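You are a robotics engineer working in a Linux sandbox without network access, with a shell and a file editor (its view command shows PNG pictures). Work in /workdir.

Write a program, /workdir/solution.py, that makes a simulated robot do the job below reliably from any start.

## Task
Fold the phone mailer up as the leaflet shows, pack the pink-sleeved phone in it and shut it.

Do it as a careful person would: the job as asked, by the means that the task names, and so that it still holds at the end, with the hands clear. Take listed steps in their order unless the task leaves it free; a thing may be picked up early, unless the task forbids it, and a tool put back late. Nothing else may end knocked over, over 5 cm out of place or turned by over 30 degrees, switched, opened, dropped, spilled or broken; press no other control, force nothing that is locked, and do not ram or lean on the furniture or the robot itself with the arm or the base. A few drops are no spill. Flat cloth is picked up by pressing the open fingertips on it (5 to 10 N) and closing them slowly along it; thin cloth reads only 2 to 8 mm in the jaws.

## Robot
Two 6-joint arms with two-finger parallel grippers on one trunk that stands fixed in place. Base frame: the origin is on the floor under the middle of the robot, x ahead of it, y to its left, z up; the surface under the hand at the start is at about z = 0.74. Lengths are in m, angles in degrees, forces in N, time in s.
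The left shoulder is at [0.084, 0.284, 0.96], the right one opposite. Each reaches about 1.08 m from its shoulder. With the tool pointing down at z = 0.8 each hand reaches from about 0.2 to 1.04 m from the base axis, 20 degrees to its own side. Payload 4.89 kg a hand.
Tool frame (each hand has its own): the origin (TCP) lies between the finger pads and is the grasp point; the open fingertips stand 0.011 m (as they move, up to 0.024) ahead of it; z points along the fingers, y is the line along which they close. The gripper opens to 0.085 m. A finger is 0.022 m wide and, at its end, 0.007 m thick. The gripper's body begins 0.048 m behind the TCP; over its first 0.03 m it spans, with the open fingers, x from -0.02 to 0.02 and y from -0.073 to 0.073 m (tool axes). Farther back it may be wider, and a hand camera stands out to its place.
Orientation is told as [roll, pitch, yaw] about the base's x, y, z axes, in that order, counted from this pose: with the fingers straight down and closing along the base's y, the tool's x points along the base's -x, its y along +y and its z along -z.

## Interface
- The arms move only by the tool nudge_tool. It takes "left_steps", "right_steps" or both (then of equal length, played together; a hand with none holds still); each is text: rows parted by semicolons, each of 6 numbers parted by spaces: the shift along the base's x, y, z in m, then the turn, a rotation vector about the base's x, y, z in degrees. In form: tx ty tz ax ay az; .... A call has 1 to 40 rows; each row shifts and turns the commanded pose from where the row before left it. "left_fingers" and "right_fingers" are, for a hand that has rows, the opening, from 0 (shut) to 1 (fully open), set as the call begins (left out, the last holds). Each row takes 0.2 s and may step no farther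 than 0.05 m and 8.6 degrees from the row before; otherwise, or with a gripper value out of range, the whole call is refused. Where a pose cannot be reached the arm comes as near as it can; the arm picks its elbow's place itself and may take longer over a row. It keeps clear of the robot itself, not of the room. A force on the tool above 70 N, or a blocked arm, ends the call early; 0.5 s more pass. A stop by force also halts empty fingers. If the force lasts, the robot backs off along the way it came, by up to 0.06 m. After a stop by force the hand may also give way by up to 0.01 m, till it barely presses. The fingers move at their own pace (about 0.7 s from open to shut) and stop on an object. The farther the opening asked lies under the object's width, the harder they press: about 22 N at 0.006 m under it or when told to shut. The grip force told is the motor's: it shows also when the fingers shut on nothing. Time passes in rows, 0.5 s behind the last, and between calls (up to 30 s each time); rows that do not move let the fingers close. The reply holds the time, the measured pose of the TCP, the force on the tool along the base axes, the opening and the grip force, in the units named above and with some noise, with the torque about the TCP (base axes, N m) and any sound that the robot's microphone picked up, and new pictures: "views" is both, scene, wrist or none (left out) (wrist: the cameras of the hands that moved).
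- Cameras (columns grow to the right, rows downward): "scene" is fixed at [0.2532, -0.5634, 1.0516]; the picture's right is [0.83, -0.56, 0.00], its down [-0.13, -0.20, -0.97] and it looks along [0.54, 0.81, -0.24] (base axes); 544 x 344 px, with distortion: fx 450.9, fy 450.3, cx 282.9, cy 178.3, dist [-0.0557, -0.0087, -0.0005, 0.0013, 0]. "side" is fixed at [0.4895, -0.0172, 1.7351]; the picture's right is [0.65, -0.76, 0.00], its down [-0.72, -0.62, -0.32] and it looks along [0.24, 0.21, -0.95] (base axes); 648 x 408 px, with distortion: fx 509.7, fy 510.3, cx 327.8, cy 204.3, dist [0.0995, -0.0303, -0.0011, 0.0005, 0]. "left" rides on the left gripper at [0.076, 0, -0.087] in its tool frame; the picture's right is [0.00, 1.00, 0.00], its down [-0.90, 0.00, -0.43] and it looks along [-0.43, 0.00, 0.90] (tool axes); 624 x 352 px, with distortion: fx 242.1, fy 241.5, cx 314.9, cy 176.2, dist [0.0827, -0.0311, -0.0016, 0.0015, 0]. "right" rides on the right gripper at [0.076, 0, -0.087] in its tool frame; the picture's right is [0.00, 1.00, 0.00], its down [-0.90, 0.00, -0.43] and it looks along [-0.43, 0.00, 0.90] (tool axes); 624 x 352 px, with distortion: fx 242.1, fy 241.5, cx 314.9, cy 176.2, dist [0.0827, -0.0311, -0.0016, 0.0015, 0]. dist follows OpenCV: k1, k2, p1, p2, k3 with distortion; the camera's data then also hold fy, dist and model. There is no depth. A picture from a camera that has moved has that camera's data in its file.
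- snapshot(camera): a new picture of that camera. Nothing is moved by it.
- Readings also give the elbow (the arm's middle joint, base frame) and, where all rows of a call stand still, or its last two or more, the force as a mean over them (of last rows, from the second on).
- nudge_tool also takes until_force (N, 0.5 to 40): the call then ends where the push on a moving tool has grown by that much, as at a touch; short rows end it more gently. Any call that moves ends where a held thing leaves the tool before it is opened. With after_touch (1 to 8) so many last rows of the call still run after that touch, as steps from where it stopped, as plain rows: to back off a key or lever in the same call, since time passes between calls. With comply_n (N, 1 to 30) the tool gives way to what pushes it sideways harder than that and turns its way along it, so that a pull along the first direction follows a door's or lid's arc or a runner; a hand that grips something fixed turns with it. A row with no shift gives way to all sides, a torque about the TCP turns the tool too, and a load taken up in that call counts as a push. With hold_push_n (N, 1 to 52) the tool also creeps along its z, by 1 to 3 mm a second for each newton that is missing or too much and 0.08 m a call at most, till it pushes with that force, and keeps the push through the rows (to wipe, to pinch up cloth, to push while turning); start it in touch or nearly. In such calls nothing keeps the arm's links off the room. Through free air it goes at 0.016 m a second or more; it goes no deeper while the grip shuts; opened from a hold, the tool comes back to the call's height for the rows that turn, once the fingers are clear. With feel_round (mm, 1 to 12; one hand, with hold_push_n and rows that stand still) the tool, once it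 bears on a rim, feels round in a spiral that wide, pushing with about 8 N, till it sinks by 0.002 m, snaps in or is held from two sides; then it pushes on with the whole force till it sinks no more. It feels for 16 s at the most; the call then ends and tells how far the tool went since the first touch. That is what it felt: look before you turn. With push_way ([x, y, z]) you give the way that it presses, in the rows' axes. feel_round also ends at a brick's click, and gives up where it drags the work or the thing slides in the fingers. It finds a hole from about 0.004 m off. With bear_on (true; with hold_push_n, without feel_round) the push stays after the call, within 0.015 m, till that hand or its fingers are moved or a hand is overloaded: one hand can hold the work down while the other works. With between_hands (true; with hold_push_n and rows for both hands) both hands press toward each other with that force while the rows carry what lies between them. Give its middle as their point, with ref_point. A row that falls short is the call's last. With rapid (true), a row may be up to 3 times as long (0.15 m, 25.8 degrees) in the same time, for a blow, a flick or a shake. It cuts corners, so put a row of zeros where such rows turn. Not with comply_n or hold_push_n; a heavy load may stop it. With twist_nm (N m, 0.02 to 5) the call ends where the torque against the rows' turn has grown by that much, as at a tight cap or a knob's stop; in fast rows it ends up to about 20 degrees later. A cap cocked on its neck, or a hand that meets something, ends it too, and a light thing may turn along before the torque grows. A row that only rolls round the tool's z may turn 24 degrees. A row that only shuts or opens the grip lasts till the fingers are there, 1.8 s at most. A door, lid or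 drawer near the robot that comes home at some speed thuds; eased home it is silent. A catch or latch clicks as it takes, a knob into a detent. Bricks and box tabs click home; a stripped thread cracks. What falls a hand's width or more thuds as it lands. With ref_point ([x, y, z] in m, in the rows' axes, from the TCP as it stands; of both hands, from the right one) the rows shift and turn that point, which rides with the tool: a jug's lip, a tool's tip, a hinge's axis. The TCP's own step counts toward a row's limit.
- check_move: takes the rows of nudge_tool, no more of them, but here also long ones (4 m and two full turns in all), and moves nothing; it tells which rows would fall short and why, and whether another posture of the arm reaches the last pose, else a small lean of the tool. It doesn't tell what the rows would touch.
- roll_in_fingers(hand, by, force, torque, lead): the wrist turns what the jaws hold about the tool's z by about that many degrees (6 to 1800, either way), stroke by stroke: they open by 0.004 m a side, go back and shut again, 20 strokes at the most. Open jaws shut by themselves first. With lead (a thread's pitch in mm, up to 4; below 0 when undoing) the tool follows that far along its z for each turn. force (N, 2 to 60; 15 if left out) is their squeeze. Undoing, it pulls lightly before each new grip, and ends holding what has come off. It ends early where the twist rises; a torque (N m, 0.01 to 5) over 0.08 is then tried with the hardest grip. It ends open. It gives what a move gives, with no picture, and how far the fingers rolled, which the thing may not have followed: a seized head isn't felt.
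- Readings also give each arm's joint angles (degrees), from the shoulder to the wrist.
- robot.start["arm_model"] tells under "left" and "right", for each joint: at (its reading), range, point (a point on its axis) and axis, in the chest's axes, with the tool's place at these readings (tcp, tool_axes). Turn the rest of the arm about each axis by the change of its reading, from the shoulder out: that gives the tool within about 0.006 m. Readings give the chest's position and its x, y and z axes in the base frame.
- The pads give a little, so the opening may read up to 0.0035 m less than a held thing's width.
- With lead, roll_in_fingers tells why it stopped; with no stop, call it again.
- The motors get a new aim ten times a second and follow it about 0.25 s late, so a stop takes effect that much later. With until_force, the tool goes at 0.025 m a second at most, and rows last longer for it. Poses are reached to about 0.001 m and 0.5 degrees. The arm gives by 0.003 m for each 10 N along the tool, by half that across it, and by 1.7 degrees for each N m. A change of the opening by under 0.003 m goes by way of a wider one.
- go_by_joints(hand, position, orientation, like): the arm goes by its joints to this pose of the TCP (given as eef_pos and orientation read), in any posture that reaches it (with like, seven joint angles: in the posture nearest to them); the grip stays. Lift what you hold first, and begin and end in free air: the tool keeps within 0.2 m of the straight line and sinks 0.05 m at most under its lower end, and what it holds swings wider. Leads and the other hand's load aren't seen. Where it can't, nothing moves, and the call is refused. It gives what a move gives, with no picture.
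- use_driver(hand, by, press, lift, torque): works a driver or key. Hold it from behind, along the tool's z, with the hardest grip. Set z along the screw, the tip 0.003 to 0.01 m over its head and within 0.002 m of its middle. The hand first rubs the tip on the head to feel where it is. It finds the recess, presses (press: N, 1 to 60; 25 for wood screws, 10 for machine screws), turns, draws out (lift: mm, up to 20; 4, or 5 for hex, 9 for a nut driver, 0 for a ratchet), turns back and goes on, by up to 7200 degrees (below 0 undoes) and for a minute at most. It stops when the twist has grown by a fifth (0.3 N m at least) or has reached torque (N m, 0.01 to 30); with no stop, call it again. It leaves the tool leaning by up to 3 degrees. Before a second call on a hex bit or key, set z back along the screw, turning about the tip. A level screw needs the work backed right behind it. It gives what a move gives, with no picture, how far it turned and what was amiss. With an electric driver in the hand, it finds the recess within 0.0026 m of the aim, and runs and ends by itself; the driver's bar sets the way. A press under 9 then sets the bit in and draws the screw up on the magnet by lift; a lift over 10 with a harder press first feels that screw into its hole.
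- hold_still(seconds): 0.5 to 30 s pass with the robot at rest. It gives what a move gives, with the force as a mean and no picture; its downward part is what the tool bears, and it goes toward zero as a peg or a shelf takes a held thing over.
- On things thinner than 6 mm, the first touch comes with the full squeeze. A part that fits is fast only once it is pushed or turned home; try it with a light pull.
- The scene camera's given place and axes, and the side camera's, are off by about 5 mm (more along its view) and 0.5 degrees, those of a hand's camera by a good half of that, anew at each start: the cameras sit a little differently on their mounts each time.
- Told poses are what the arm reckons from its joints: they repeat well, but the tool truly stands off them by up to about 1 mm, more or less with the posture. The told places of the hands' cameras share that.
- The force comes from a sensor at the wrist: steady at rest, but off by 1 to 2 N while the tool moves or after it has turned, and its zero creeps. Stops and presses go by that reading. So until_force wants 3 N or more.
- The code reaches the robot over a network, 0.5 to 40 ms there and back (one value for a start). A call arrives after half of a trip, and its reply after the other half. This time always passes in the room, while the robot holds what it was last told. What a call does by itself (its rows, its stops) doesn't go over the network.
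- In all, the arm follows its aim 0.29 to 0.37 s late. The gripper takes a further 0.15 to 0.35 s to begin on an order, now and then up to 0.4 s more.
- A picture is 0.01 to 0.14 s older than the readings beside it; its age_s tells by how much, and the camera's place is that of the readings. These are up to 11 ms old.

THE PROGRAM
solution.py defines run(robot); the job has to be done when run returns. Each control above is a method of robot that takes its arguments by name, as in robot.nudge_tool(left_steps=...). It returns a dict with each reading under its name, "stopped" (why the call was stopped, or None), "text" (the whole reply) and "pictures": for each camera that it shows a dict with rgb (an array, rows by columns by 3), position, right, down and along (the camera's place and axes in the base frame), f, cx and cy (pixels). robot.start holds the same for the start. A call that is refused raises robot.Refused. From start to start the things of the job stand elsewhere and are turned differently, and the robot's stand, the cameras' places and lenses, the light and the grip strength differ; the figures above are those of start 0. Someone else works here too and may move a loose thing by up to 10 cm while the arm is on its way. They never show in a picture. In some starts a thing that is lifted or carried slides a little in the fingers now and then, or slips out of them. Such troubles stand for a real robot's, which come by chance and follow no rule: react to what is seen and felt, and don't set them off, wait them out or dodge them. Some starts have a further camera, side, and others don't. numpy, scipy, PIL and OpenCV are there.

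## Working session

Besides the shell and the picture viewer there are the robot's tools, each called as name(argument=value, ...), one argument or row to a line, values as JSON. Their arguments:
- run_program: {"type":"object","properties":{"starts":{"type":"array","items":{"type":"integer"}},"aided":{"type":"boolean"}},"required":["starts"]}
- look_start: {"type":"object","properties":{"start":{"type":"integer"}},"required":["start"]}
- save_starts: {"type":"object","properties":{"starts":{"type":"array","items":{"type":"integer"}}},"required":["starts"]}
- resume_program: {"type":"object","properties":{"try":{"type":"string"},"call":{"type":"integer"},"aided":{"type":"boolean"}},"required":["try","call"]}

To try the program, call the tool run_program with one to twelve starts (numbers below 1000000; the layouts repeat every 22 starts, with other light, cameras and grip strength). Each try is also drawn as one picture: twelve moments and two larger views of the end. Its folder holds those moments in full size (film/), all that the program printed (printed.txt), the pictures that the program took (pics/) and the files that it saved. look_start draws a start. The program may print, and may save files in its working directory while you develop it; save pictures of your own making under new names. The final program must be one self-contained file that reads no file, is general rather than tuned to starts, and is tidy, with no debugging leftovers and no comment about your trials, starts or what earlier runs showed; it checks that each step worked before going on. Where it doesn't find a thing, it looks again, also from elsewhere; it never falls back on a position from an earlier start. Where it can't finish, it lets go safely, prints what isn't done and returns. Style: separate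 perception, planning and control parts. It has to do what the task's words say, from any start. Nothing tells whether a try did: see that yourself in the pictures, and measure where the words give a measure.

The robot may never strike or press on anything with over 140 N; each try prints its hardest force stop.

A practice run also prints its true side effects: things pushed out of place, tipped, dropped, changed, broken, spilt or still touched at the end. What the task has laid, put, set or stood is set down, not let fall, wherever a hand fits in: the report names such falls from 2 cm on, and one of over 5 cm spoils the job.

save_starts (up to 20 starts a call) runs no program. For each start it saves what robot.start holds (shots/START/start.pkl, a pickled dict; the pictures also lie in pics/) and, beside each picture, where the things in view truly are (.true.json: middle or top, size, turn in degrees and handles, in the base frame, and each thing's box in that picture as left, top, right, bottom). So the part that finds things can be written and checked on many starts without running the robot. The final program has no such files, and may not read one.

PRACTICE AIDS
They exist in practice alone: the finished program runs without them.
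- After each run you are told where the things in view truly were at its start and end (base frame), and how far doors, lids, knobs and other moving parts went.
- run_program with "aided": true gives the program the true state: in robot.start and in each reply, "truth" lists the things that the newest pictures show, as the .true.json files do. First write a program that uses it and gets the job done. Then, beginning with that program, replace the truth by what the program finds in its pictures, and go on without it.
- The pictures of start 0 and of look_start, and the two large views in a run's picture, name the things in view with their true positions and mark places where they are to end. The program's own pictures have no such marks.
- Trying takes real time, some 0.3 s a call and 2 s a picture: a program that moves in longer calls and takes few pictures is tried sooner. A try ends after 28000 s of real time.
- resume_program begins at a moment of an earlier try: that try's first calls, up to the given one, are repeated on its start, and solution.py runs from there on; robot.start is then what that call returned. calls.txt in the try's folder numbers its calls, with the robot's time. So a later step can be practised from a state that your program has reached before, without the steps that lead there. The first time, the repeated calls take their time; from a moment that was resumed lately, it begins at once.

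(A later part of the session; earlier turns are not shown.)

run_program(
  starts=[27,30,31,34,48,65,55],
  aided=true,
)

```text
start 27: the program ran to its end; ended at 235 s after 135 calls; force stops 0; side effects: none; picture: runs/049_start27/film.png
truly, at the start (base frame, m): phone mailer middle [0.752, 0.131, 0.741], turned -71.0 degrees; pink-sleeved phone middle [0.857, 0.428, 0.75], turned 55.0 degrees; phone mailer inside top [0.756, 0.133, 0.743], turned -71.0 degrees; phone mailer left inner wall middle [0.69, 0.31, 0.741], turned to 0.0 degrees (shut 90.0, open 0.0); phone mailer left wall top middle [0.699, 0.282, 0.741], turned to 0.0 degrees (shut 90.0, open 0.0); phone mailer left outer wall middle [0.709, 0.254, 0.741], turned to -0.0 degrees (shut 90.0, open 0.0); phone mailer left front ear middle [0.631, 0.222, 0.741], turned to -0.0 degrees (shut 90.0, open 0.0); phone mailer left back ear middle [0.79, 0.278, 0.741], turned to 0.0 degrees (shut 90.0, open 0.0); phone mailer right front ear middle [0.714, -0.015, 0.741], turned to -0.0 degrees (shut 90.0, open 0.0); phone mailer left lid wing middle [0.877, 0.293, 0.741], turned to 0.0 degrees (shut 90.0, open 0.0); phone mailer front wall middle [0.672, 0.103, 0.741], turned to 0.0 degrees (shut 90.0, open 0.0); phone mailer right wall top middle [0.805, -0.02, 0.741], turned to 0.0 degrees (shut 90.0, open 0.0); phone mailer right outer wall middle [0.795, 0.009, 0.741], turned to -0.0 degrees (shut 90.0, open 0.0); phone mailer right inner wall middle [0.815, -0.047, 0.741], turned to 0.0 degrees (shut 90.0, open 0.0); phone mailer back wall middle [0.833, 0.16, 0.741], turned to -0.0 degrees (shut 90.0, open 0.0)
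truly, at the end (base frame, m): phone mailer middle [0.682, 0.044, 0.741], turned -86.0 degrees; pink-sleeved phone middle [0.857, 0.428, 0.75], turned 55.0 degrees; phone mailer inside top [0.686, 0.044, 0.743], turned -86.0 degrees; phone mailer left front ear middle [0.589, 0.164, 0.742], turned to 0.0 degrees (shut 90.0, open 0.0); phone mailer right front ear middle [0.607, -0.087, 0.742], turned to 0.1 degrees (shut 90.0, open 0.0); phone mailer front wall middle [0.597, 0.038, 0.742], turned to 0.1 degrees (shut 90.0, open 0.0); phone mailer left inner wall middle [0.668, 0.233, 0.742], turned to -0.0 degrees (shut 90.0, open 0.0); phone mailer left wall top middle [0.67, 0.204, 0.742], turned to 0.2 degrees (shut 90.0, open 0.0); phone mailer left outer wall middle [0.673, 0.174, 0.742], turned to 0.1 degrees (shut 90.0, open 0.0); phone mailer left lid wing middle [0.761, 0.161, 0.848], turned to 1.4 degrees (shut 90.0, open 0.0); phone mailer right inner wall middle [0.696, -0.145, 0.742], turned to -0.0 degrees (shut 90.0, open 0.0); phone mailer right wall top middle [0.694, -0.115, 0.742], turned to 0.4 degrees (shut 90.0, open 0.0); phone mailer right outer wall middle [0.691, -0.086, 0.742], turned to 0.0 degrees (shut 90.0, open 0.0); phone mailer left back ear middle [0.745, 0.172, 0.766], turned to -27.8 degrees (shut 90.0, open 0.0); phone mailer lid middle [0.768, 0.05, 0.846], turned to -24.8 degrees (shut 90.0, open 0.0); phone mailer tuck flap middle [0.804, 0.053, 0.918], turned to 0.0 degrees (shut 90.0, open 0.0)
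truly, parts that move: phone mailer left inner wall turns from 90 (shut) to 0 (open) degrees: 0 at the start, 0 to 0 on the way, -0 at the end; phone mailer left wall top turns from 90 (shut) to 0 (open) degrees: 0 at the start, 0 to 0.3 on the way, 0.2 at the end; phone mailer left outer wall turns from 90 (shut) to 0 (open) degrees: -0 at the start, -0 to 0.1 on the way, 0.1 at the end; phone mailer left front ear turns from 90 (shut) to 0 (open) degrees: -0 at the start, -0 to -0 on the way, 0 at the end; phone mailer left back ear turns from 90 (shut) to 0 (open) degrees: 0 at the start, -51.2 to 0.1 on the way, -27.8 at the end; phone mailer right front ear turns from 90 (shut) to 0 (open) degrees: -0 at the start, -0 to 0.1 on the way, 0.1 at the end; phone mailer left lid wing turns from 90 (shut) to 0 (open) degrees: 0 at the start, 0 to 7 on the way, 1.4 at the end; phone mailer front wall turns from 90 (shut) to 0 (open) degrees: 0 at the start, 0 to 0.1 on the way, 0.1 at the end
   track7 l 40 [121] True err(1.7 0.1 0.1)
plan l-1 (671.2 39.0 270.7)
   drag (122.1 18.6)
   track22 l 40 [109] True err(1.7 -0.1 -0.3)
   drag (83.2 9.7)
   track34 l 40 [89] True err(2.1 -1.6 -0.1)
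   drag (48.4 3.5)
   track46 l 40 [93] True err(2.4 -1.7 -0.0)
   drag (28.0 1.4)
   track57 l 40 [85] True err(2.8 -2.5 -0.1)
calib [101, 110, 111, 84, 87, 77, 74, 102] z 740.0 r(-2.5 -3.4 -3.5 0.3 0.2 0.1) l(0.6 0.1 -2.2 0.1 -0.2 0.3)
2@10 within reach err(1.3 -0.4 0.2) 
   track99 l 24 [81] True err(1.0 0.2 0.1)
   pin True (-0.8 -28.8 7.2) (4.3 -7.6 30.9)
   track107 l 12 [69] True err(0.3 0.7 -0.1)
3@95 back wall err(1.3 1.6 -1.1) BW=88 LBE=-28 L=-25 RBE=-30
DONE t=221

start 30: the program ran to its end; ended at 287 s after 157 calls; force stops 0; side effects: none; picture: runs/049_start30/film.png
truly, at the start (base frame, m): phone mailer middle [0.479, -0.571, 0.741], turned -108.0 degrees; pink-sleeved phone middle [0.674, -0.317, 0.75], turned -116.0 degrees; phone mailer inside top [0.482, -0.572, 0.743], turned -108.0 degrees; phone mailer front wall middle [0.397, -0.545, 0.741], turned to 0.0 degrees (shut 90.0, open 0.0); phone mailer back wall middle [0.56, -0.597, 0.741], turned to -0.0 degrees (shut 90.0, open 0.0); phone mailer left outer wall middle [0.518, -0.447, 0.741], turned to -0.0 degrees (shut 90.0, open 0.0); phone mailer left front ear middle [0.436, -0.426, 0.741], turned to -0.0 degrees (shut 90.0, open 0.0); phone mailer right outer wall middle [0.439, -0.695, 0.741], turned to -0.0 degrees (shut 90.0, open 0.0); phone mailer left back ear middle [0.597, -0.477, 0.741], turned to 0.0 degrees (shut 90.0, open 0.0); phone mailer left wall top middle [0.527, -0.419, 0.741], turned to 0.0 degrees (shut 90.0, open 0.0); phone mailer right front ear middle [0.36, -0.666, 0.741], turned to -0.0 degrees (shut 90.0, open 0.0); phone mailer right back ear middle [0.521, -0.717, 0.741], turned to 0.0 degrees (shut 90.0, open 0.0); phone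 mailer right wall top middle [0.43, -0.724, 0.741], turned to 0.0 degrees (shut 90.0, open 0.0); phone mailer left inner wall middle [0.536, -0.391, 0.741], turned to 0.0 degrees (shut 90.0, open 0.0); phone mailer lid middle [0.64, -0.622, 0.741], turned to -0.0 degrees (shut 90.0, open 0.0); phone mailer right inner wall middle [0.421, -0.752, 0.741], turned to 0.0 degrees (shut 90.0, open 0.0)
truly, at the end (base frame, m): phone mailer middle [0.506, -0.463, 0.741], turned 126.0 degrees; pink-sleeved phone middle [0.253, -0.76, 0.75], turned -135.0 degrees; phone mailer inside top [0.503, -0.466, 0.743], turned 126.0 degrees; phone mailer tuck flap middle [0.405, -0.538, 0.917], turned to -0.0 degrees (shut 90.0, open 0.0); phone mailer lid middle [0.435, -0.516, 0.845], turned to -25.0 degrees (shut 90.0, open 0.0); phone mailer right lid wing middle [0.368, -0.427, 0.847], turned to 0.0 degrees (shut 90.0, open 0.0); phone mailer left lid wing middle [0.501, -0.606, 0.847], turned to -0.4 degrees (shut 90.0, open 0.0); phone mailer back wall middle [0.457, -0.499, 0.768], turned to 87.5 degrees (shut 90.0, open 0.0); phone mailer right back ear middle [0.375, -0.408, 0.766], turned to -28.0 degrees (shut 90.0, open 0.0); phone mailer right outer wall middle [0.429, -0.359, 0.742], turned to 0.3 degrees (shut 90.0, open 0.0); phone mailer left back ear middle [0.521, -0.605, 0.766], turned to -28.0 degrees (shut 90.0, open 0.0); phone mailer front wall middle [0.574, -0.413, 0.742], turned to 0.7 degrees (shut 90.0, open 0.0); phone mailer right wall top middle [0.411, -0.335, 0.742], turned to -0.0 degrees (shut 90.0, open 0.0); phone mailer right front ear middle [0.499, -0.312, 0.742], turned to 0.0 degrees (shut 90.0, open 0.0); phone mailer right inner wall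 middle [0.393, -0.311, 0.742], turned to -0.0 degrees (shut 90.0, open 0.0); phone mailer left outer wall middle [0.583, -0.568, 0.742], turned to 0.1 degrees (shut 90.0, open 0.0)
truly, parts that move: phone mailer front wall turns from 90 (shut) to 0 (open) degrees: 0 at the start, 0 to 0.7 on the way, 0.7 at the end; phone mailer back wall turns from 90 (shut) to 0 (open) degrees: -0 at the start, -0 to 152.6 on the way, 87.5 at the end; phone mailer left outer wall turns from 90 (shut) to 0 (open) degrees: -0 at the start, -0 to 0.1 on the way, 0.1 at the end; phone mailer left front ear turns from 90 (shut) to 0 (open) degrees: -0 at the start, -0 to 0.1 on the way, 0.1 at the end; phone mailer right outer wall turns from 90 (shut) to 0 (open) degrees: -0 at the start, -0 to 0.3 on the way, 0.3 at the end; phone mailer left back ear turns from 90 (shut) to 0 (open) degrees: 0 at the start, -51.5 to 0.1 on the way, -28 at the end; phone mailer left wall top turns from 90 (shut) to 0 (open) degrees: 0 at the start, 0 to 1.1 on the way, 0.7 at the end; phone mailer right front ear turns from 90 (shut) to 0 (open) degrees: -0 at the start, -0 to -0 on the way, 0 at the end
   track7 r 40 [89] True err(3.6 3.5 0.1)
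plan r-1 (503.9 -463.5 124.4) r+1 (582.3 -400.7 274.4) r-1 (582.3 -400.7 114.4) r+1 (582.3 -400.7 274.4) r+1 (653.0 -401.4 274.4)
   phone right True (672.0 -319.6 740.0) (-2.0 -2.6 0.4)
   drag (114.5 127.9)
   track41 r 40 [82] True err(1.4 6.0 -0.4)
   drag (78.3 95.1)
   track52 r 40 [96] True err(-0.6 6.2 -0.7)
   drag (75.2 72.6)
   track64 r 40 [53] True err(-5.8 5.1 -1.8)
   drag (74.7 49.5)
   track75 r 40 [17] False err(8.9 -43.5 -25.2)
   track75 r 128 [81] True err(0.0 1.0 0.2)
   drag (51.2 29.9)
   track87 r 40 [80] True err(-1.2 1.1 0.1)
   drag (25.8 11.4)
   track98 r 40 [75] True err(-1.3 1.8 0.7)
calib [70, 57, 90, 66] z 739.4 r(1.4 -2.4 -3.6 0.2 -0.1 -0.1)
2@29 within reach err(-0.7 0.2 -0.2) 
   track120 r 24 [34] True err(-1.0 0.3 -0.2)
   pin True (-0.5 -29.6 7.3) (2.3 -7.5 26.5)
   track129 r 12 [35] True err(-1.1 0.3 -0.1)
3@116 back wall err(0.4 2.9 -2.2) BW=88 LBE=-28 L=-25 RBE=-28
DONE t=270

start 31: the program ran to its end; ended at 199 s after 114 calls; force stops 0; side effects: none; picture: runs/049_start31/film.png
truly, at the start (base frame, m): phone mailer middle [0.719, 0.025, 0.741], turned -92.0 degrees; pink-sleeved phone middle [0.719, 0.349, 0.75], turned 103.0 degrees; phone mailer inside top [0.723, 0.025, 0.743], turned -92.0 degrees; phone mailer right front ear middle [0.63, -0.097, 0.741], turned to -0.0 degrees (shut 90.0, open 0.0); phone mailer right inner wall middle [0.711, -0.164, 0.741], turned to 0.0 degrees (shut 90.0, open 0.0); phone mailer right wall top middle [0.712, -0.134, 0.741], turned to 0.0 degrees (shut 90.0, open 0.0); phone mailer right outer wall middle [0.714, -0.105, 0.741], turned to -0.0 degrees (shut 90.0, open 0.0); phone mailer left front ear middle [0.64, 0.155, 0.741], turned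 to -0.0 degrees (shut 90.0, open 0.0); phone mailer left inner wall middle [0.727, 0.214, 0.741], turned to 0.0 degrees (shut 90.0, open 0.0); phone mailer left wall top middle [0.726, 0.185, 0.741], turned to 0.0 degrees (shut 90.0, open 0.0); phone mailer right back ear middle [0.798, -0.104, 0.741], turned to 0.0 degrees (shut 90.0, open 0.0); phone mailer front wall middle [0.634, 0.029, 0.741], turned to 0.0 degrees (shut 90.0, open 0.0); phone mailer left outer wall middle [0.725, 0.155, 0.741], turned to -0.0 degrees (shut 90.0, open 0.0); phone mailer back wall middle [0.805, 0.022, 0.741], turned to -0.0 degrees (shut 90.0, open 0.0); phone mailer right lid wing middle [0.885, -0.093, 0.741], turned to 0.0 degrees (shut 90.0, open 0.0); phone mailer left back ear middle [0.809, 0.147, 0.741], turned to 0.0 degrees (shut 90.0, open 0.0)
truly, at the end (base frame, m): phone mailer middle [0.668, 0.042, 0.741], turned -90.0 degrees; pink-sleeved phone middle [0.719, 0.349, 0.75], turned 103.0 degrees; phone mailer inside top [0.672, 0.042, 0.743], turned -90.0 degrees; phone mailer left front ear middle [0.585, 0.168, 0.742], turned to 0.0 degrees (shut 90.0, open 0.0); phone mailer right front ear middle [0.584, -0.083, 0.742], turned to 0.0 degrees (shut 90.0, open 0.0); phone mailer front wall middle [0.583, 0.042, 0.742], turned to 0.2 degrees (shut 90.0, open 0.0); phone mailer left wall top middle [0.669, 0.202, 0.742], turned to -0.0 degrees (shut 90.0, open 0.0); phone mailer left inner wall middle [0.669, 0.231, 0.742], turned to -0.0 degrees (shut 90.0, open 0.0); phone mailer left outer wall middle [0.669, 0.172, 0.742], turned to 0.1 degrees (shut 90.0, open 0.0); phone mailer right inner wall middle [0.668, -0.147, 0.742], turned to -0.0 degrees (shut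 90.0, open 0.0); phone mailer left lid wing middle [0.755, 0.153, 0.848], turned to 1.4 degrees (shut 90.0, open 0.0); phone mailer right wall top middle [0.668, -0.118, 0.742], turned to 0.2 degrees (shut 90.0, open 0.0); phone mailer right outer wall middle [0.668, -0.088, 0.742], turned to 0.0 degrees (shut 90.0, open 0.0); phone mailer left back ear middle [0.741, 0.165, 0.766], turned to -27.4 degrees (shut 90.0, open 0.0); phone mailer right lid wing middle [0.755, -0.07, 0.847], turned to 0.0 degrees (shut 90.0, open 0.0); phone mailer lid middle [0.755, 0.042, 0.846], turned to -24.8 degrees (shut 90.0, open 0.0)
truly, parts that move: phone mailer right front ear turns from 90 (shut) to 0 (open) degrees: -0 at the start, -0 to -0 on the way, 0 at the end; phone mailer right inner wall turns from 90 (shut) to 0 (open) degrees: 0 at the start, 0 to 0 on the way, -0 at the end; phone mailer right wall top turns from 90 (shut) to 0 (open) degrees: 0 at the start, 0 to 0.3 on the way, 0.2 at the end; phone mailer right outer wall turns from 90 (shut) to 0 (open) degrees: -0 at the start, -0 to -0 on the way, 0 at the end; phone mailer left front ear turns from 90 (shut) to 0 (open) degrees: -0 at the start, -0 to -0 on the way, 0 at the end; phone mailer left inner wall turns from 90 (shut) to 0 (open) degrees: 0 at the start, 0 to 0 on the way, -0 at the end; phone mailer left wall top turns from 90 (shut) to 0 (open) degrees: 0 at the start, 0 to 0 on the way, -0 at the end; phone mailer right back ear turns from 90 (shut) to 0 (open) degrees: 0 at the start, -54.4 to 0 on the way, -29.8 at the end
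   track7 l 40 [74] True err(2.2 -0.1 0.1)
plan l-1 (662.1 40.5 269.5)
   drag (59.5 1.7)
   track23 l 40 [79] True err(0.0 -1.1 0.1)
   drag (23.0 5.1)
   track34 l 40 [57] True err(1.4 -5.3 -0.2)
calib [99, 93, 102, 111, 98, 85, 83, 74] z 739.5 r(2.8 0.1 2.8 0.4 0.2 -0.2) l(0.8 -0.5 -3.5 0.4 -0.1 -0.1)
2@10 within reach err(-0.2 -1.0 0.1) 
   track76 l 24 [90] True err(-0.5 0.1 -0.1)
   pin True (-0.0 -28.3 7.4) (0.8 -9.3 28.3)
   track85 l 12 [78] True err(-0.5 0.2 -0.2)
3@72 back wall err(0.1 1.4 -1.5) BW=88 LBE=-28 L=-25 RBE=-30
DONE t=185

start 34: the program ran to its end; ended at 177 s after 101 calls; force stops 0; side effects: none; picture: runs/049_start34/film.png
truly, at the start (base frame, m): phone mailer middle [0.742, 0.014, 0.741], turned -109.0 degrees; pink-sleeved phone middle [0.818, 0.293, 0.75], turned -158.0 degrees; phone mailer inside top [0.746, 0.012, 0.743], turned -109.0 degrees; phone mailer right inner wall middle [0.679, -0.165, 0.741], turned to 0.0 degrees (shut 90.0, open 0.0); phone mailer right wall top middle [0.689, -0.137, 0.741], turned to 0.0 degrees (shut 90.0, open 0.0); phone mailer right front ear middle [0.621, -0.077, 0.741], turned to -0.0 degrees (shut 90.0, open 0.0); phone mailer right outer wall middle [0.699, -0.109, 0.741], turned to -0.0 degrees (shut 90.0, open 0.0); phone mailer right back ear middle [0.78, -0.133, 0.741], turned to 0.0 degrees (shut 90.0, open 0.0); phone mailer left front ear middle [0.704, 0.16, 0.741], turned to -0.0 degrees (shut 90.0, open 0.0); phone mailer front wall middle [0.661, 0.042, 0.741], turned to 0.0 degrees (shut 90.0, open 0.0); phone mailer left inner wall middle [0.805, 0.192, 0.741], turned to 0.0 degrees (shut 90.0, open 0.0); phone mailer right lid wing middle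 [0.866, -0.148, 0.741], turned to 0.0 degrees (shut 90.0, open 0.0); phone mailer left wall top middle [0.795, 0.164, 0.741], turned to 0.0 degrees (shut 90.0, open 0.0); phone mailer left outer wall middle [0.785, 0.136, 0.741], turned to -0.0 degrees (shut 90.0, open 0.0); phone mailer back wall middle [0.823, -0.015, 0.741], turned to -0.0 degrees (shut 90.0, open 0.0); phone mailer lid middle [0.902, -0.043, 0.741], turned to -0.0 degrees (shut 90.0, open 0.0)
truly, at the end (base frame, m): phone mailer middle [0.654, -0.06, 0.741], turned -94.0 degrees; pink-sleeved phone middle [0.818, 0.293, 0.75], turned -158.0 degrees; phone mailer inside top [0.658, -0.06, 0.743], turned -94.0 degrees; phone mailer right front ear middle [0.561, -0.18, 0.742], turned to 0.1 degrees (shut 90.0, open 0.0); phone mailer front wall middle [0.568, -0.054, 0.742], turned to 0.2 degrees (shut 90.0, open 0.0); phone mailer left front ear middle [0.578, 0.072, 0.742], turned to 0.0 degrees (shut 90.0, open 0.0); phone mailer right wall top middle [0.643, -0.219, 0.742], turned to 0.1 degrees (shut 90.0, open 0.0); phone mailer right inner wall middle [0.64, -0.249, 0.742], turned to -0.0 degrees (shut 90.0, open 0.0); phone mailer right outer wall middle [0.645, -0.189, 0.742], turned to 0.1 degrees (shut 90.0, open 0.0); phone mailer right lid wing middle [0.732, -0.177, 0.848], turned to 1.4 degrees (shut 90.0, open 0.0); phone mailer right back ear middle [0.717, -0.187, 0.766], turned to -28.0 degrees (shut 90.0, open 0.0); phone mailer left inner wall middle [0.667, 0.129, 0.742], turned to -0.0 degrees (shut 90.0, open 0.0); phone mailer lid middle [0.74, -0.066, 0.846], turned to -25.1 degrees (shut 90.0, open 0.0); phone mailer left wall top middle [0.665, 0.1, 0.742], turned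 to 0.0 degrees (shut 90.0, open 0.0); phone mailer left outer wall middle [0.663, 0.07, 0.742], turned to 0.0 degrees (shut 90.0, open 0.0); phone mailer tuck flap middle [0.775, -0.068, 0.918], turned to -0.0 degrees (shut 90.0, open 0.0)
truly, parts that move: phone mailer right inner wall turns from 90 (shut) to 0 (open) degrees: 0 at the start, 0 to 0 on the way, -0 at the end; phone mailer right wall top turns from 90 (shut) to 0 (open) degrees: 0 at the start, 0 to 0.1 on the way, 0.1 at the end; phone mailer right front ear turns from 90 (shut) to 0 (open) degrees: -0 at the start, -0 to 0.1 on the way, 0.1 at the end; phone mailer right outer wall turns from 90 (shut) to 0 (open) degrees: -0 at the start, -0 to 0.1 on the way, 0.1 at the end; phone mailer right back ear turns from 90 (shut) to 0 (open) degrees: 0 at the start, -51.4 to 0.1 on the way, -28 at the end; phone mailer left front ear turns from 90 (shut) to 0 (open) degrees: -0 at the start, -0 to -0 on the way, 0 at the end; phone mailer front wall turns from 90 (shut) to 0 (open) degrees: 0 at the start, 0 to 0.2 on the way, 0.2 at the end; phone mailer left inner wall turns from 90 (shut) to 0 (open) degrees: 0 at the start, 0 to 0 on the way, -0 at the end
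   track7 l 40 [98] True err(0.1 3.9 -0.8)
plan r+1 (650.5 -59.4 269.7)
   drag (118.9 19.7)
   track24 r 40 [84] True err(2.9 -2.1 -0.3)
calib [106, 101, 101, 113, 109, 103, 118, 114] z 739.9 l(-0.1 -2.4 -4.7 0.2 -0.2 0.3) r(2.5 1.0 -0.4 0.4 0.2 0.1)
2@10 within reach err(0.6 -1.1 0.0) 
   track66 r 24 [83] True err(0.8 -1.1 0.1)
   pin True (0.5 -28.9 7.1) (-1.5 -10.9 28.7)
   track74 r 12 [75] True err(0.8 -1.1 0.3)
3@62 back wall err(-0.4 -0.1 1.4) BW=89 LBE=-31 L=-25 RBE=-28
DONE t=164

start 48: the program ran to its end; ended at 161 s after 91 calls; force stops 0; side effects: none; picture: runs/049_start48/film.png
truly, at the start (base frame, m): phone mailer middle [0.607, 0.386, 0.741], turned -50.0 degrees; pink-sleeved phone middle [0.325, 0.658, 0.75], turned -106.0 degrees; phone mailer inside top [0.61, 0.388, 0.743], turned -50.0 degrees; phone mailer right front ear middle [0.625, 0.235, 0.741], turned to -0.0 degrees (shut 90.0, open 0.0); phone mailer front wall middle [0.542, 0.33, 0.741], turned to 0.0 degrees (shut 90.0, open 0.0); phone mailer right outer wall middle [0.692, 0.287, 0.741], turned to -0.0 degrees (shut 90.0, open 0.0); phone mailer right wall top middle [0.711, 0.264, 0.741], turned to 0.0 degrees (shut 90.0, open 0.0); phone mailer right inner wall middle [0.73, 0.242, 0.741], turned to 0.0 degrees (shut 90.0, open 0.0); phone mailer left front ear middle [0.462, 0.427, 0.741], turned to -0.0 degrees (shut 90.0, open 0.0)
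truly, at the end (base frame, m): phone mailer middle [0.662, 0.322, 0.741], turned -84.0 degrees; pink-sleeved phone middle [0.325, 0.658, 0.75], turned -106.0 degrees; phone mailer inside top [0.666, 0.323, 0.743], turned -84.0 degrees; phone mailer front wall middle [0.577, 0.314, 0.742], turned to 0.2 degrees (shut 90.0, open 0.0); phone mailer left front ear middle [0.566, 0.439, 0.742], turned to 0.1 degrees (shut 90.0, open 0.0); phone mailer lid middle [0.749, 0.331, 0.846], turned to -25.0 degrees (shut 90.0, open 0.0); phone mailer left lid wing middle [0.738, 0.441, 0.847], turned to 1.4 degrees (shut 90.0, open 0.0); phone mailer right front ear middle [0.59, 0.189, 0.742], turned to 0.0 degrees (shut 90.0, open 0.0); phone mailer left outer wall middle [0.649, 0.452, 0.742], turned to 0.1 degrees (shut 90.0, open 0.0); phone mailer tuck flap middle [0.785, 0.334, 0.917], turned to -0.0 degrees (shut 90.0, open 0.0); phone mailer left wall top middle [0.646, 0.481, 0.742], turned to 0.6 degrees (shut 90.0, open 0.0); phone mailer back wall middle [0.721, 0.328, 0.768], turned to 87.8 degrees (shut 90.0, open 0.0); phone mailer left inner wall middle [0.643, 0.51, 0.742], turned to -0.0 degrees (shut 90.0, open 0.0); phone mailer right lid wing middle [0.76, 0.22, 0.847], turned to 0.1 degrees (shut 90.0, open 0.0); phone mailer left back ear middle [0.722, 0.451, 0.766], turned to -28.0 degrees (shut 90.0, open 0.0); phone mailer right outer wall middle [0.674, 0.193, 0.742], turned to 0.0 degrees (shut 90.0, open 0.0)
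truly, parts that move: phone mailer right front ear turns from 90 (shut) to 0 (open) degrees: -0 at the start, -0 to -0 on the way, 0 at the end; phone mailer front wall turns from 90 (shut) to 0 (open) degrees: 0 at the start, 0 to 0.2 on the way, 0.2 at the end; phone mailer right outer wall turns from 90 (shut) to 0 (open) degrees: -0 at the start, -0 to 0.1 on the way, 0 at the end; phone mailer right wall top turns from 90 (shut) to 0 (open) degrees: 0 at the start, 0 to 0 on the way, 0 at the end; phone mailer right inner wall turns from 90 (shut) to 0 (open) degrees: 0 at the start, 0 to 0 on the way, -0 at the end; phone mailer left front ear turns from 90 (shut) to 0 (open) degrees: -0 at the start, -0 to 0.1 on the way, 0.1 at the end; phone mailer left outer wall turns from 90 (shut) to 0 (open) degrees: -0 at the start, -0 to 0.1 on the way, 0.1 at the end; phone mailer back wall turns from 90 (shut) to 0 (open) degrees: -0 at the start, -0 to 153 on the way, 87.8 at the end
   track7 l 40 [138] True err(3.4 3.7 0.1)
plan l-1 (666.6 316.5 274.4) l+1 (607.0 363.1 64.4) l-1 (592.7 349.1 294.4) l+1 (599.9 356.1 44.4) l+1 (638.8 359.2 44.4)
   drag (87.9 36.1)
   track22 l 40 [137] True err(2.0 4.8 -0.0)
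   drag (23.0 8.0)
   track33 l 40 [109] True err(1.3 4.6 0.0)
calib [104, 75, 82, 103] z 740.3 l(-0.2 -2.7 -2.0 -0.1 0.0 0.0)
2@10 within reach err(0.7 0.9 0.1) 
   track54 l 24 [83] True err(0.4 1.5 -0.1)
   pin True (-0.9 -27.7 7.2) (6.7 -6.4 29.4)
   track63 l 12 [82] True err(0.6 1.4 -0.4)
3@50 back wall err(1.6 2.3 -1.6) BW=88 LBE=-28 L=-25 RBE=-29
DONE t=147

start 65: the program ran to its end; ended at 155 s after 91 calls; force stops 0; side effects: none; picture: runs/049_start65/film.png
truly, at the start (base frame, m): phone mailer middle [0.767, -0.242, 0.741], turned -170.0 degrees; pink-sleeved phone middle [0.956, -0.02, 0.75], turned 170.0 degrees; phone mailer inside top [0.768, -0.246, 0.743], turned -170.0 degrees; phone mailer right lid wing middle [0.686, -0.43, 0.741], turned to 0.0 degrees (shut 90.0, open 0.0); phone mailer right back ear middle [0.657, -0.346, 0.741], turned to 0.0 degrees (shut 90.0, open 0.0); phone mailer right inner wall middle [0.581, -0.274, 0.741], turned to 0.0 degrees (shut 90.0, open 0.0); phone mailer right wall top middle [0.61, -0.269, 0.741], turned to 0.0 degrees (shut 90.0, open 0.0); phone mailer right outer wall middle [0.639, -0.264, 0.741], turned to -0.0 degrees (shut 90.0, open 0.0); phone mailer lid middle [0.796, -0.409, 0.741], turned to -0.0 degrees (shut 90.0, open 0.0); phone mailer back wall middle [0.782, -0.327, 0.741], turned to -0.0 degrees (shut 90.0, open 0.0); phone mailer tuck flap middle [0.809, -0.488, 0.741], turned to -0.0 degrees (shut 90.0, open 0.0); phone mailer right front ear middle [0.629, -0.18, 0.741], turned to -0.0 degrees (shut 90.0, open 0.0); phone mailer front wall middle [0.753, -0.158, 0.741], turned to 0.0 degrees (shut 90.0, open 0.0); phone mailer left lid wing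 middle [0.906, -0.392, 0.741], turned to 0.0 degrees (shut 90.0, open 0.0); phone mailer left back ear middle [0.906, -0.304, 0.741], turned to 0.0 degrees (shut 90.0, open 0.0); orange cloth middle [0.741, -0.771, 0.757], its own corners [[0.71, -0.777, 0.741], [0.687, -0.843, 0.741], [0.712, -0.828, 0.767], [0.727, -0.775, 0.8]], 16% lying open
truly, at the end (base frame, m): phone mailer middle [0.688, -0.277, 0.741], turned -111.0 degrees; pink-sleeved phone middle [0.956, -0.02, 0.75], turned 170.0 degrees; phone mailer inside top [0.692, -0.279, 0.743], turned -111.0 degrees; phone mailer right front ear middle [0.565, -0.364, 0.742], turned to 0.1 degrees (shut 90.0, open 0.0); phone mailer front wall middle [0.609, -0.247, 0.742], turned to 0.1 degrees (shut 90.0, open 0.0); phone mailer right lid wing middle [0.728, -0.412, 0.848], turned to 1.4 degrees (shut 90.0, open 0.0); phone mailer right outer wall middle [0.642, -0.399, 0.742], turned to 0.1 degrees (shut 90.0, open 0.0); phone mailer right wall top middle [0.631, -0.426, 0.742], turned to 1.0 degrees (shut 90.0, open 0.0); phone mailer right inner wall middle [0.62, -0.454, 0.742], turned to 0.0 degrees (shut 90.0, open 0.0); phone mailer lid middle [0.768, -0.308, 0.846], turned to -24.1 degrees (shut 90.0, open 0.0); phone mailer tuck flap middle [0.8, -0.32, 0.919], turned to -0.0 degrees (shut 90.0, open 0.0); phone mailer right back ear middle [0.711, -0.418, 0.766], turned to -28.0 degrees (shut 90.0, open 0.0); phone mailer back wall middle [0.744, -0.299, 0.768], turned to 88.5 degrees (shut 90.0, open 0.0); phone mailer left front ear middle [0.655, -0.13, 0.742], turned to 0.0 degrees (shut 90.0, open 0.0); phone mailer left lid wing middle [0.809, -0.204, 0.848], turned to 0.0 degrees (shut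 90.0, open 0.0); phone mailer left outer wall middle [0.735, -0.156, 0.742], turned to 0.0 degrees (shut 90.0, open 0.0)
truly, parts that move: phone mailer right lid wing turns from 90 (shut) to 0 (open) degrees: 0 at the start, 0 to 7.6 on the way, 1.4 at the end; phone mailer right back ear turns from 90 (shut) to 0 (open) degrees: 0 at the start, -51.5 to 0.1 on the way, -28 at the end; phone mailer right inner wall turns from 90 (shut) to 0 (open) degrees: 0 at the start, 0 to 0 on the way, 0 at the end; phone mailer right wall top turns from 90 (shut) to 0 (open) degrees: 0 at the start, 0 to 1 on the way, 1 at the end; phone mailer right outer wall turns from 90 (shut) to 0 (open) degrees: -0 at the start, -0.1 to 0.1 on the way, 0.1 at the end; phone mailer lid turns from 90 (shut) to 0 (open) degrees: -0 at the start, -47.2 to 40.9 on the way, -24.1 at the end; phone mailer back wall turns from 90 (shut) to 0 (open) degrees: -0 at the start, -0 to 153.7 on the way, 88.5 at the end; phone mailer tuck flap turns from 90 (shut) to 0 (open) degrees: -0 at the start, -0 to -0 on the way, -0 at the end
   track7 r 40 [62] True err(3.3 1.2 -0.2)
plan r+1 (683.1 -271.4 255.1) r-1 (654.9 -313.9 105.1) r+1 (640.8 -299.8 245.1) r-1 (654.9 -313.9 125.1) r-1 (662.0 -321.0 105.1)
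   drag (85.5 65.5)
   track21 r 40 [63] True err(2.8 2.5 0.0)
   drag (23.5 25.0)
   track32 r 40 [80] True err(3.3 -0.3 0.6)
calib [85, 95, 104, 95] z 739.6 r(0.6 -3.6 -2.7 0.5 -0.3 -0.0)
2@10 within reach err(0.5 -1.9 0.4) 
   track54 r 24 [79] True err(1.1 -1.8 0.5)
   pin True (0.8 -27.9 7.5) (-3.6 -7.8 27.2)
   track63 r 12 [76] True err(1.2 -1.9 0.5)
3@50 back wall err(0.2 -0.1 1.8) BW=89 LBE=-31 L=-24 RBE=-28
DONE t=141

start 55: the program ran to its end; ended at 208 s after 130 calls; force stops 1, the hardest at 70 N; side effects: none; picture: runs/049_start55/film.png
truly, at the start (base frame, m): phone mailer middle [0.566, -0.563, 0.741], turned -151.0 degrees; pink-sleeved phone middle [0.682, -0.351, 0.75], turned 13.0 degrees; phone mailer inside top [0.568, -0.566, 0.743], turned -151.0 degrees; phone mailer front wall middle [0.526, -0.488, 0.741], turned to 0.0 degrees (shut 90.0, open 0.0); phone mailer right outer wall middle [0.452, -0.625, 0.741], turned to -0.0 degrees (shut 90.0, open 0.0); phone mailer right front ear middle [0.416, -0.549, 0.741], turned to -0.0 degrees (shut 90.0, open 0.0); phone mailer right wall top middle [0.426, -0.639, 0.741], turned to 0.0 degrees (shut 90.0, open 0.0); phone mailer right inner wall middle [0.4, -0.654, 0.741], turned to 0.0 degrees (shut 90.0, open 0.0); phone mailer back wall middle [0.607, -0.638, 0.741], turned to -0.0 degrees (shut 90.0, open 0.0); phone mailer right back ear middle [0.496, -0.697, 0.741], turned to 0.0 degrees (shut 90.0, open 0.0); phone mailer left front ear middle [0.637, -0.429, 0.741], turned to -0.0 degrees (shut 90.0, open 0.0); phone mailer left outer wall middle [0.681, -0.501, 0.741], turned to -0.0 degrees (shut 90.0, open 0.0); phone mailer right lid wing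 middle [0.551, -0.766, 0.741], turned to 0.0 degrees (shut 90.0, open 0.0); phone mailer lid middle [0.648, -0.712, 0.741], turned to -0.0 degrees (shut 90.0, open 0.0); phone mailer left back ear middle [0.717, -0.577, 0.741], turned to 0.0 degrees (shut 90.0, open 0.0); phone mailer left wall top middle [0.707, -0.486, 0.741], turned to 0.0 degrees (shut 90.0, open 0.0)
truly, at the end (base frame, m): phone mailer middle [0.563, -0.45, 0.741], turned 128.0 degrees; pink-sleeved phone middle [0.376, -0.814, 0.75], turned 44.0 degrees; phone mailer inside top [0.56, -0.452, 0.743], turned 128.0 degrees; phone mailer tuck flap middle [0.441, -0.546, 0.906], turned to 0.0 degrees (shut 90.0, open 0.0); phone mailer right lid wing middle [0.406, -0.433, 0.839], turned to 0.0 degrees (shut 90.0, open 0.0); phone mailer lid middle [0.475, -0.52, 0.838], turned to -7.1 degrees (shut 90.0, open 0.0); phone mailer right back ear middle [0.43, -0.395, 0.764], turned to -1.0 degrees (shut 90.0, open 0.0); phone mailer left lid wing middle [0.544, -0.607, 0.84], turned to 1.4 degrees (shut 90.0, open 0.0); phone mailer back wall middle [0.508, -0.493, 0.766], turned to 64.6 degrees (shut 90.0, open 0.0); phone mailer right outer wall middle [0.483, -0.348, 0.742], turned to 0.4 degrees (shut 90.0, open 0.0); phone mailer right wall top middle [0.464, -0.324, 0.742], turned to -0.0 degrees (shut 90.0, open 0.0); phone mailer right inner wall middle [0.446, -0.301, 0.742], turned to -0.0 degrees (shut 90.0, open 0.0); phone mailer left back ear middle [0.586, -0.592, 0.764], turned to -1.0 degrees (shut 90.0, open 0.0); phone mailer right front ear middle [0.552, -0.299, 0.742], turned to 0.6 degrees (shut 90.0, open 0.0); phone mailer front wall middle [0.63, -0.397, 0.742], turned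 to 1.3 degrees (shut 90.0, open 0.0); phone mailer left outer wall middle [0.644, -0.552, 0.742], turned to 0.3 degrees (shut 90.0, open 0.0)
truly, parts that move: phone mailer front wall turns from 90 (shut) to 0 (open) degrees: 0 at the start, 0 to 1.3 on the way, 1.3 at the end; phone mailer right outer wall turns from 90 (shut) to 0 (open) degrees: -0 at the start, -0.1 to 0.7 on the way, 0.4 at the end; phone mailer right front ear turns from 90 (shut) to 0 (open) degrees: -0 at the start, -0 to 0.6 on the way, 0.6 at the end; phone mailer right wall top turns from 90 (shut) to 0 (open) degrees: 0 at the start, 0 to 0 on the way, -0 at the end; phone mailer right inner wall turns from 90 (shut) to 0 (open) degrees: 0 at the start, 0 to 0 on the way, -0 at the end; phone mailer back wall turns from 90 (shut) to 0 (open) degrees: -0 at the start, -0 to 136.5 on the way, 64.6 at the end; phone mailer right back ear turns from 90 (shut) to 0 (open) degrees: 0 at the start, -6 to 0 on the way, -1 at the end; phone mailer left front ear turns from 90 (shut) to 0 (open) degrees: -0 at the start, -0 to 0.4 on the way, 0.4 at the end
   track7 r 40 [116] True err(0.7 0.4 0.0)
plan r-1 (555.9 -450.3 124.3) r+1 (652.5 -370.2 284.3) r-1 (652.5 -370.2 124.3) r+1 (652.5 -370.2 274.3) r+1 (687.3 -406.0 284.3)
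   phone right True (680.2 -355.1 740.0) (-1.8 -4.1 -0.5)
   drag (113.6 84.6)
   track34 r 40 [100] True err(0.3 -0.2 -0.1)
   drag (92.1 60.7)
   track46 r 40 [11] False err(12.6 -49.8 -24.3)
   track46 r 128 [84] True err(0.2 0.1 0.4)
   drag (74.8 40.3)
   track57 r 40 [107] True err(0.6 -0.2 0.0)
   drag (42.0 19.5)
   track68 r 40 [81] True err(0.5 -0.4 0.1)
   drag (18.3 7.8)
   track79 r 40 [75] True err(0.5 -0.2 0.1)
calib [77, 79, 72] z 739.9 r(1.1 0.1 -0.3 -0.0 0.1 -0.1)
2@23 within reach err(1.1 -0.8 -0.1) 
   track98 r 24 [35] True err(1.1 -0.3 -0.2)
   pin True (-0.9 -29.3 6.5) (-0.3 -9.1 24.1)
   track107 r 12 [36] True err(0.6 -0.4 -0.2)
   !!123 stopped in row 7 (left hand): the force on the tool passed its limit at 70 N (the readings
TROUBLE in step 3 @94 raise the back wall call 123 : stopped in row 7 (left hand): the force on the tool passed its limit at 70 N (the readings are from after the stop); the commanded pose is now the measured one err(1.5 3.2 -2.4) BW=136 LBE=-6 L=-25 RBE=-6
```

```bash
cd /workdir; awk '/^# 3 /{p=1} p' runs/049_start55/log.txt | head -50; ls runs/049_start55/film; echo; awk '/^# 3 /{p=1} p' runs/049_start30/log.txt | sed -n 12,40p
```

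```text
# 3 raise the back wall
95 n r(-159.7 -59.3 170.0) F(0.4 -0.1 0.1) o0 H(-0.8 -0.8 -0.8)
96 n r(-159.6 -59.1 169.8) F(0.1 0.0 0.1) o0 H(-0.9 -0.6 -0.9)
97 n r(-159.6 -59.2 169.8) F(0.4 0.1 0.1) o0 H(-0.9 -0.7 -1.1)
98 s err(1.1 -0.8 -0.1)
99 n l(150.3 -49.6 114.8) F(-1.9 -2.5 -1.8) o0 H(0.2 -0.1 -0.1)
100 n l(150.4 -49.7 115.1) F(-2.3 -2.2 -1.7) o0 H(0.0 -0.1 -0.2)
101 n l(0.3 -57.7 85.0) F(-1.5 -1.8 -2.5) o0 H(-0.1 0.2 -0.4)
102 n l(-0.0 -29.6 15.4) F(-2.5 -2.5 -1.9) o0 H(-0.1 -0.2 -0.2)
103 n l(-0.7 -29.5 8.2) F(-0.7 -2.1 2.4) o0 H(0.1 -0.1 -0.1)
104 n l(-0.9 -29.4 6.8) F(3.1 -4.7 14.5) o0 H(-0.2 -0.1 -0.3)
105 n l(-0.9 -29.3 6.6) F(0.0 -7.6 19.7) o0 H(-0.1 -0.1 -0.1)
106 n l(-0.9 -29.3 6.5) F(-0.3 -9.1 24.1) o0 H(-0.1 -0.4 -0.1)
107 s err(1.5 -0.5 -0.2)
108 s err(0.6 -0.4 -0.2)
109 n r(-160.6 -60.6 170.0) F(0.3 0.6 0.0) o0 H(-0.0 -8.8 24.7)
110 n r(-118.3 230.5 0.3) F(0.1 0.4 0.0) o0 H(1.9 -10.1 26.1)
111 n r(-116.9 224.0 0.1) F(-2.5 10.5 1.1) o0 H(-0.3 -9.8 25.0)
112 n r(-117.0 223.9 0.1) F(-1.8 13.5 1.3) o0 H(-0.5 -10.1 25.0)
113 n r(-117.1 203.1 62.2) F(-5.1 10.3 4.6) o0 H(1.9 -12.0 25.0) LLW=3 L=34
114 n r(-117.6 207.5 65.7) F(1.2 -0.4 -0.1) o0 H(1.3 -12.3 24.3) LLW=1 L=9
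115 n r(-110.1 230.4 4.7) F(2.4 -1.0 0.2) o0 H(2.4 -11.8 24.7)
116 n r(-110.2 92.0 135.2) F(2.5 1.0 0.6) o0 H(1.5 -11.2 24.8) LLW=7 BW=58 L=34
117 n r(-98.5 60.1 132.2) F(2.3 0.0 0.9) o0 H(1.6 -11.8 25.0) LLW=4 BW=74 L=32
118 n r(-79.1 29.9 129.1) F(1.9 0.0 -0.2) o0 H(1.6 -8.3 24.3) LLW=2 BW=92 L=28
119 n r(-82.0 72.4 95.0) F(2.5 -0.7 1.1) o0 H(0.9 -8.5 24.3) L=23 BW=80
120 n r(-79.6 80.5 63.8) F(2.1 0.0 1.1) o0 H(0.5 -8.0 24.9) L=19
121 n r(-72.5 72.6 51.7) F(0.8 1.5 1.2) o0 H(0.5 -7.5 24.9) BW=90 L=16
122 n r(-49.9 61.3 42.6) F(0.1 2.2 1.0) o0 H(0.5 -7.7 24.7) BW=105
123 n r(-52.2 32.9 31.4) F(3.9 0.5 8.3) o0 H(-1.0 -2.9 1.5) BW=136 LBE=-6 L=-25 RBE=-6 STOP stopped in row 7 (left hand): the force on the tool passed i
124 s err(1.5 3.2 -2.4)
125 n r(-51.7 33.0 237.4) F(2.2 -1.7 -0.1) o0 H(-2.2 -3.3 1.3) BW=65 RBE=-1 L=-7 LBE=-1
126 n r(59.4 76.6 237.4) F(2.7 7.3 0.2) o0 H(-2.2 -3.7 1.5)
127 n l(-0.5 -28.7 17.7) F(-2.6 -1.7 -2.3) o0 H(3.1 7.2 0.4)
128 n l(150.3 -50.0 113.1) F(-2.8 -2.2 -2.4) o0 H(3.0 6.6 -0.1)
129 n l(149.8 -49.6 238.0) F(-2.6 -2.4 -2.4) o0 H(3.0 6.9 0.3)
130 n l(600.3 -44.1 238.3) F(-1.0 -2.2 -1.8) o0 H(2.9 6.6 0.3)
00_0s.png
01_14s.png
02_30s.png
03_46s.png
04_63s.png
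05_80s.png
06_100s.png
07_112s.png
08_137s.png
09_160s.png
10_183s.png
11_208s.png

127 n l(-0.5 -29.6 7.4) F(2.4 -5.7 23.0) o0 H(0.6 0.1 -0.8)
128 n l(-0.5 -29.6 7.3) F(2.3 -7.5 26.5) o0 H(0.5 0.0 -0.8)
129 s err(-0.8 0.1 -0.2)
130 s err(-1.1 0.3 -0.1)
131 n r(-159.8 -59.6 171.0) F(0.5 -0.1 -0.6) o0 H(2.4 -7.5 26.2)
132 n r(-119.5 230.5 0.3) F(0.8 0.2 0.6) o0 H(3.4 -5.9 26.0)
133 n r(-116.8 223.0 0.3) F(-1.3 7.2 0.7) o0 H(3.4 -5.8 26.4)
134 n r(-117.1 222.8 0.4) F(-2.8 13.4 -0.1) o0 H(3.6 -6.2 26.8)
135 n r(-117.3 222.7 0.4) F(-3.0 11.4 -0.3) o0 H(3.3 -6.1 26.3)
136 n r(-117.4 203.5 62.1) F(-5.1 10.7 4.4) o0 H(2.9 -7.1 26.3) LLW=3 BW=4 L=31
137 n r(-118.3 207.7 66.4) F(-0.1 -0.7 -0.1) o0 H(2.9 -7.2 26.7) BW=-0 L=7
138 n r(-110.4 230.2 5.4) F(-0.7 -1.4 0.4) o0 H(1.7 -7.2 26.5)
139 n r(-110.3 92.7 134.6) F(0.8 1.5 0.8) o0 H(1.0 -7.0 26.3) LLW=8 BW=52 L=42
140 n r(-99.2 60.4 132.5) F(-1.0 0.5 1.2) o0 H(1.8 -6.8 26.5) LLW=5 BW=69 L=40
141 n r(-79.6 30.6 129.4) F(-0.9 1.0 0.2) o0 H(1.5 -6.7 26.4) LLW=2 BW=85 L=36
142 n r(-82.8 72.9 94.2) F(-0.1 -0.0 1.0) o0 H(1.8 -6.9 26.1) L=29 BW=75
143 n r(-80.3 80.0 64.0) F(-0.1 1.1 2.1) o0 H(1.3 -6.8 26.2) L=24
144 n r(-74.2 73.1 52.3) F(-2.3 2.8 3.1) o0 H(1.5 -6.9 25.9) BW=86 L=20
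145 n r(-51.6 62.0 43.2) F(-3.2 2.8 0.8) o0 H(1.9 -7.0 26.4) BW=101
146 n r(-52.2 31.4 26.5) F(0.1 20.0 13.6) o0 H(1.2 -10.5 25.2) LBE=-16 BW=143 L=-34 RBE=-16
147 n r(-52.1 29.1 23.2) F(1.6 20.2 18.0) o0 H(1.5 -10.7 25.7) LBE=-32 BW=148 L=-42 RBE=-32
148 h r(-52.0 26.2 20.9) F(-1.6 12.1 10.4) o0 H(2.0 -10.6 25.7) LBE=-52 L=-48 BW=153 RBE=-52
149 n r(-50.9 78.9 30.2) F(-0.3 -1.1 0.1) o0 H(1.3 -9.6 25.9) LBE=-28 BW=99 LLW=-0 L=-25 RBE=-28
150 n r(-185.4 114.5 79.2) F(-0.3 -0.6 -0.1) o0 H(0.8 -9.1 25.9) BW=88
151 s err(0.4 2.9 -2.2)
152 n r(-185.5 115.0 238.7) F(0.6 -0.5 -0.2) o0 H(1.0 -8.4 26.4)
153 n r(28.0 35.3 238.6) F(-0.4 -2.4 1.6) o0 H(0.5 -8.0 26.3)
154 n l(-0.2 -30.4 19.5) F(0.2 0.2 -0.9) o0 H(-0.2 -2.2 0.9)
155 n l(150.1 -50.5 115.5) F(-0.1 0.4 -0.8) o0 H(0.3 -2.6 1.0)
```

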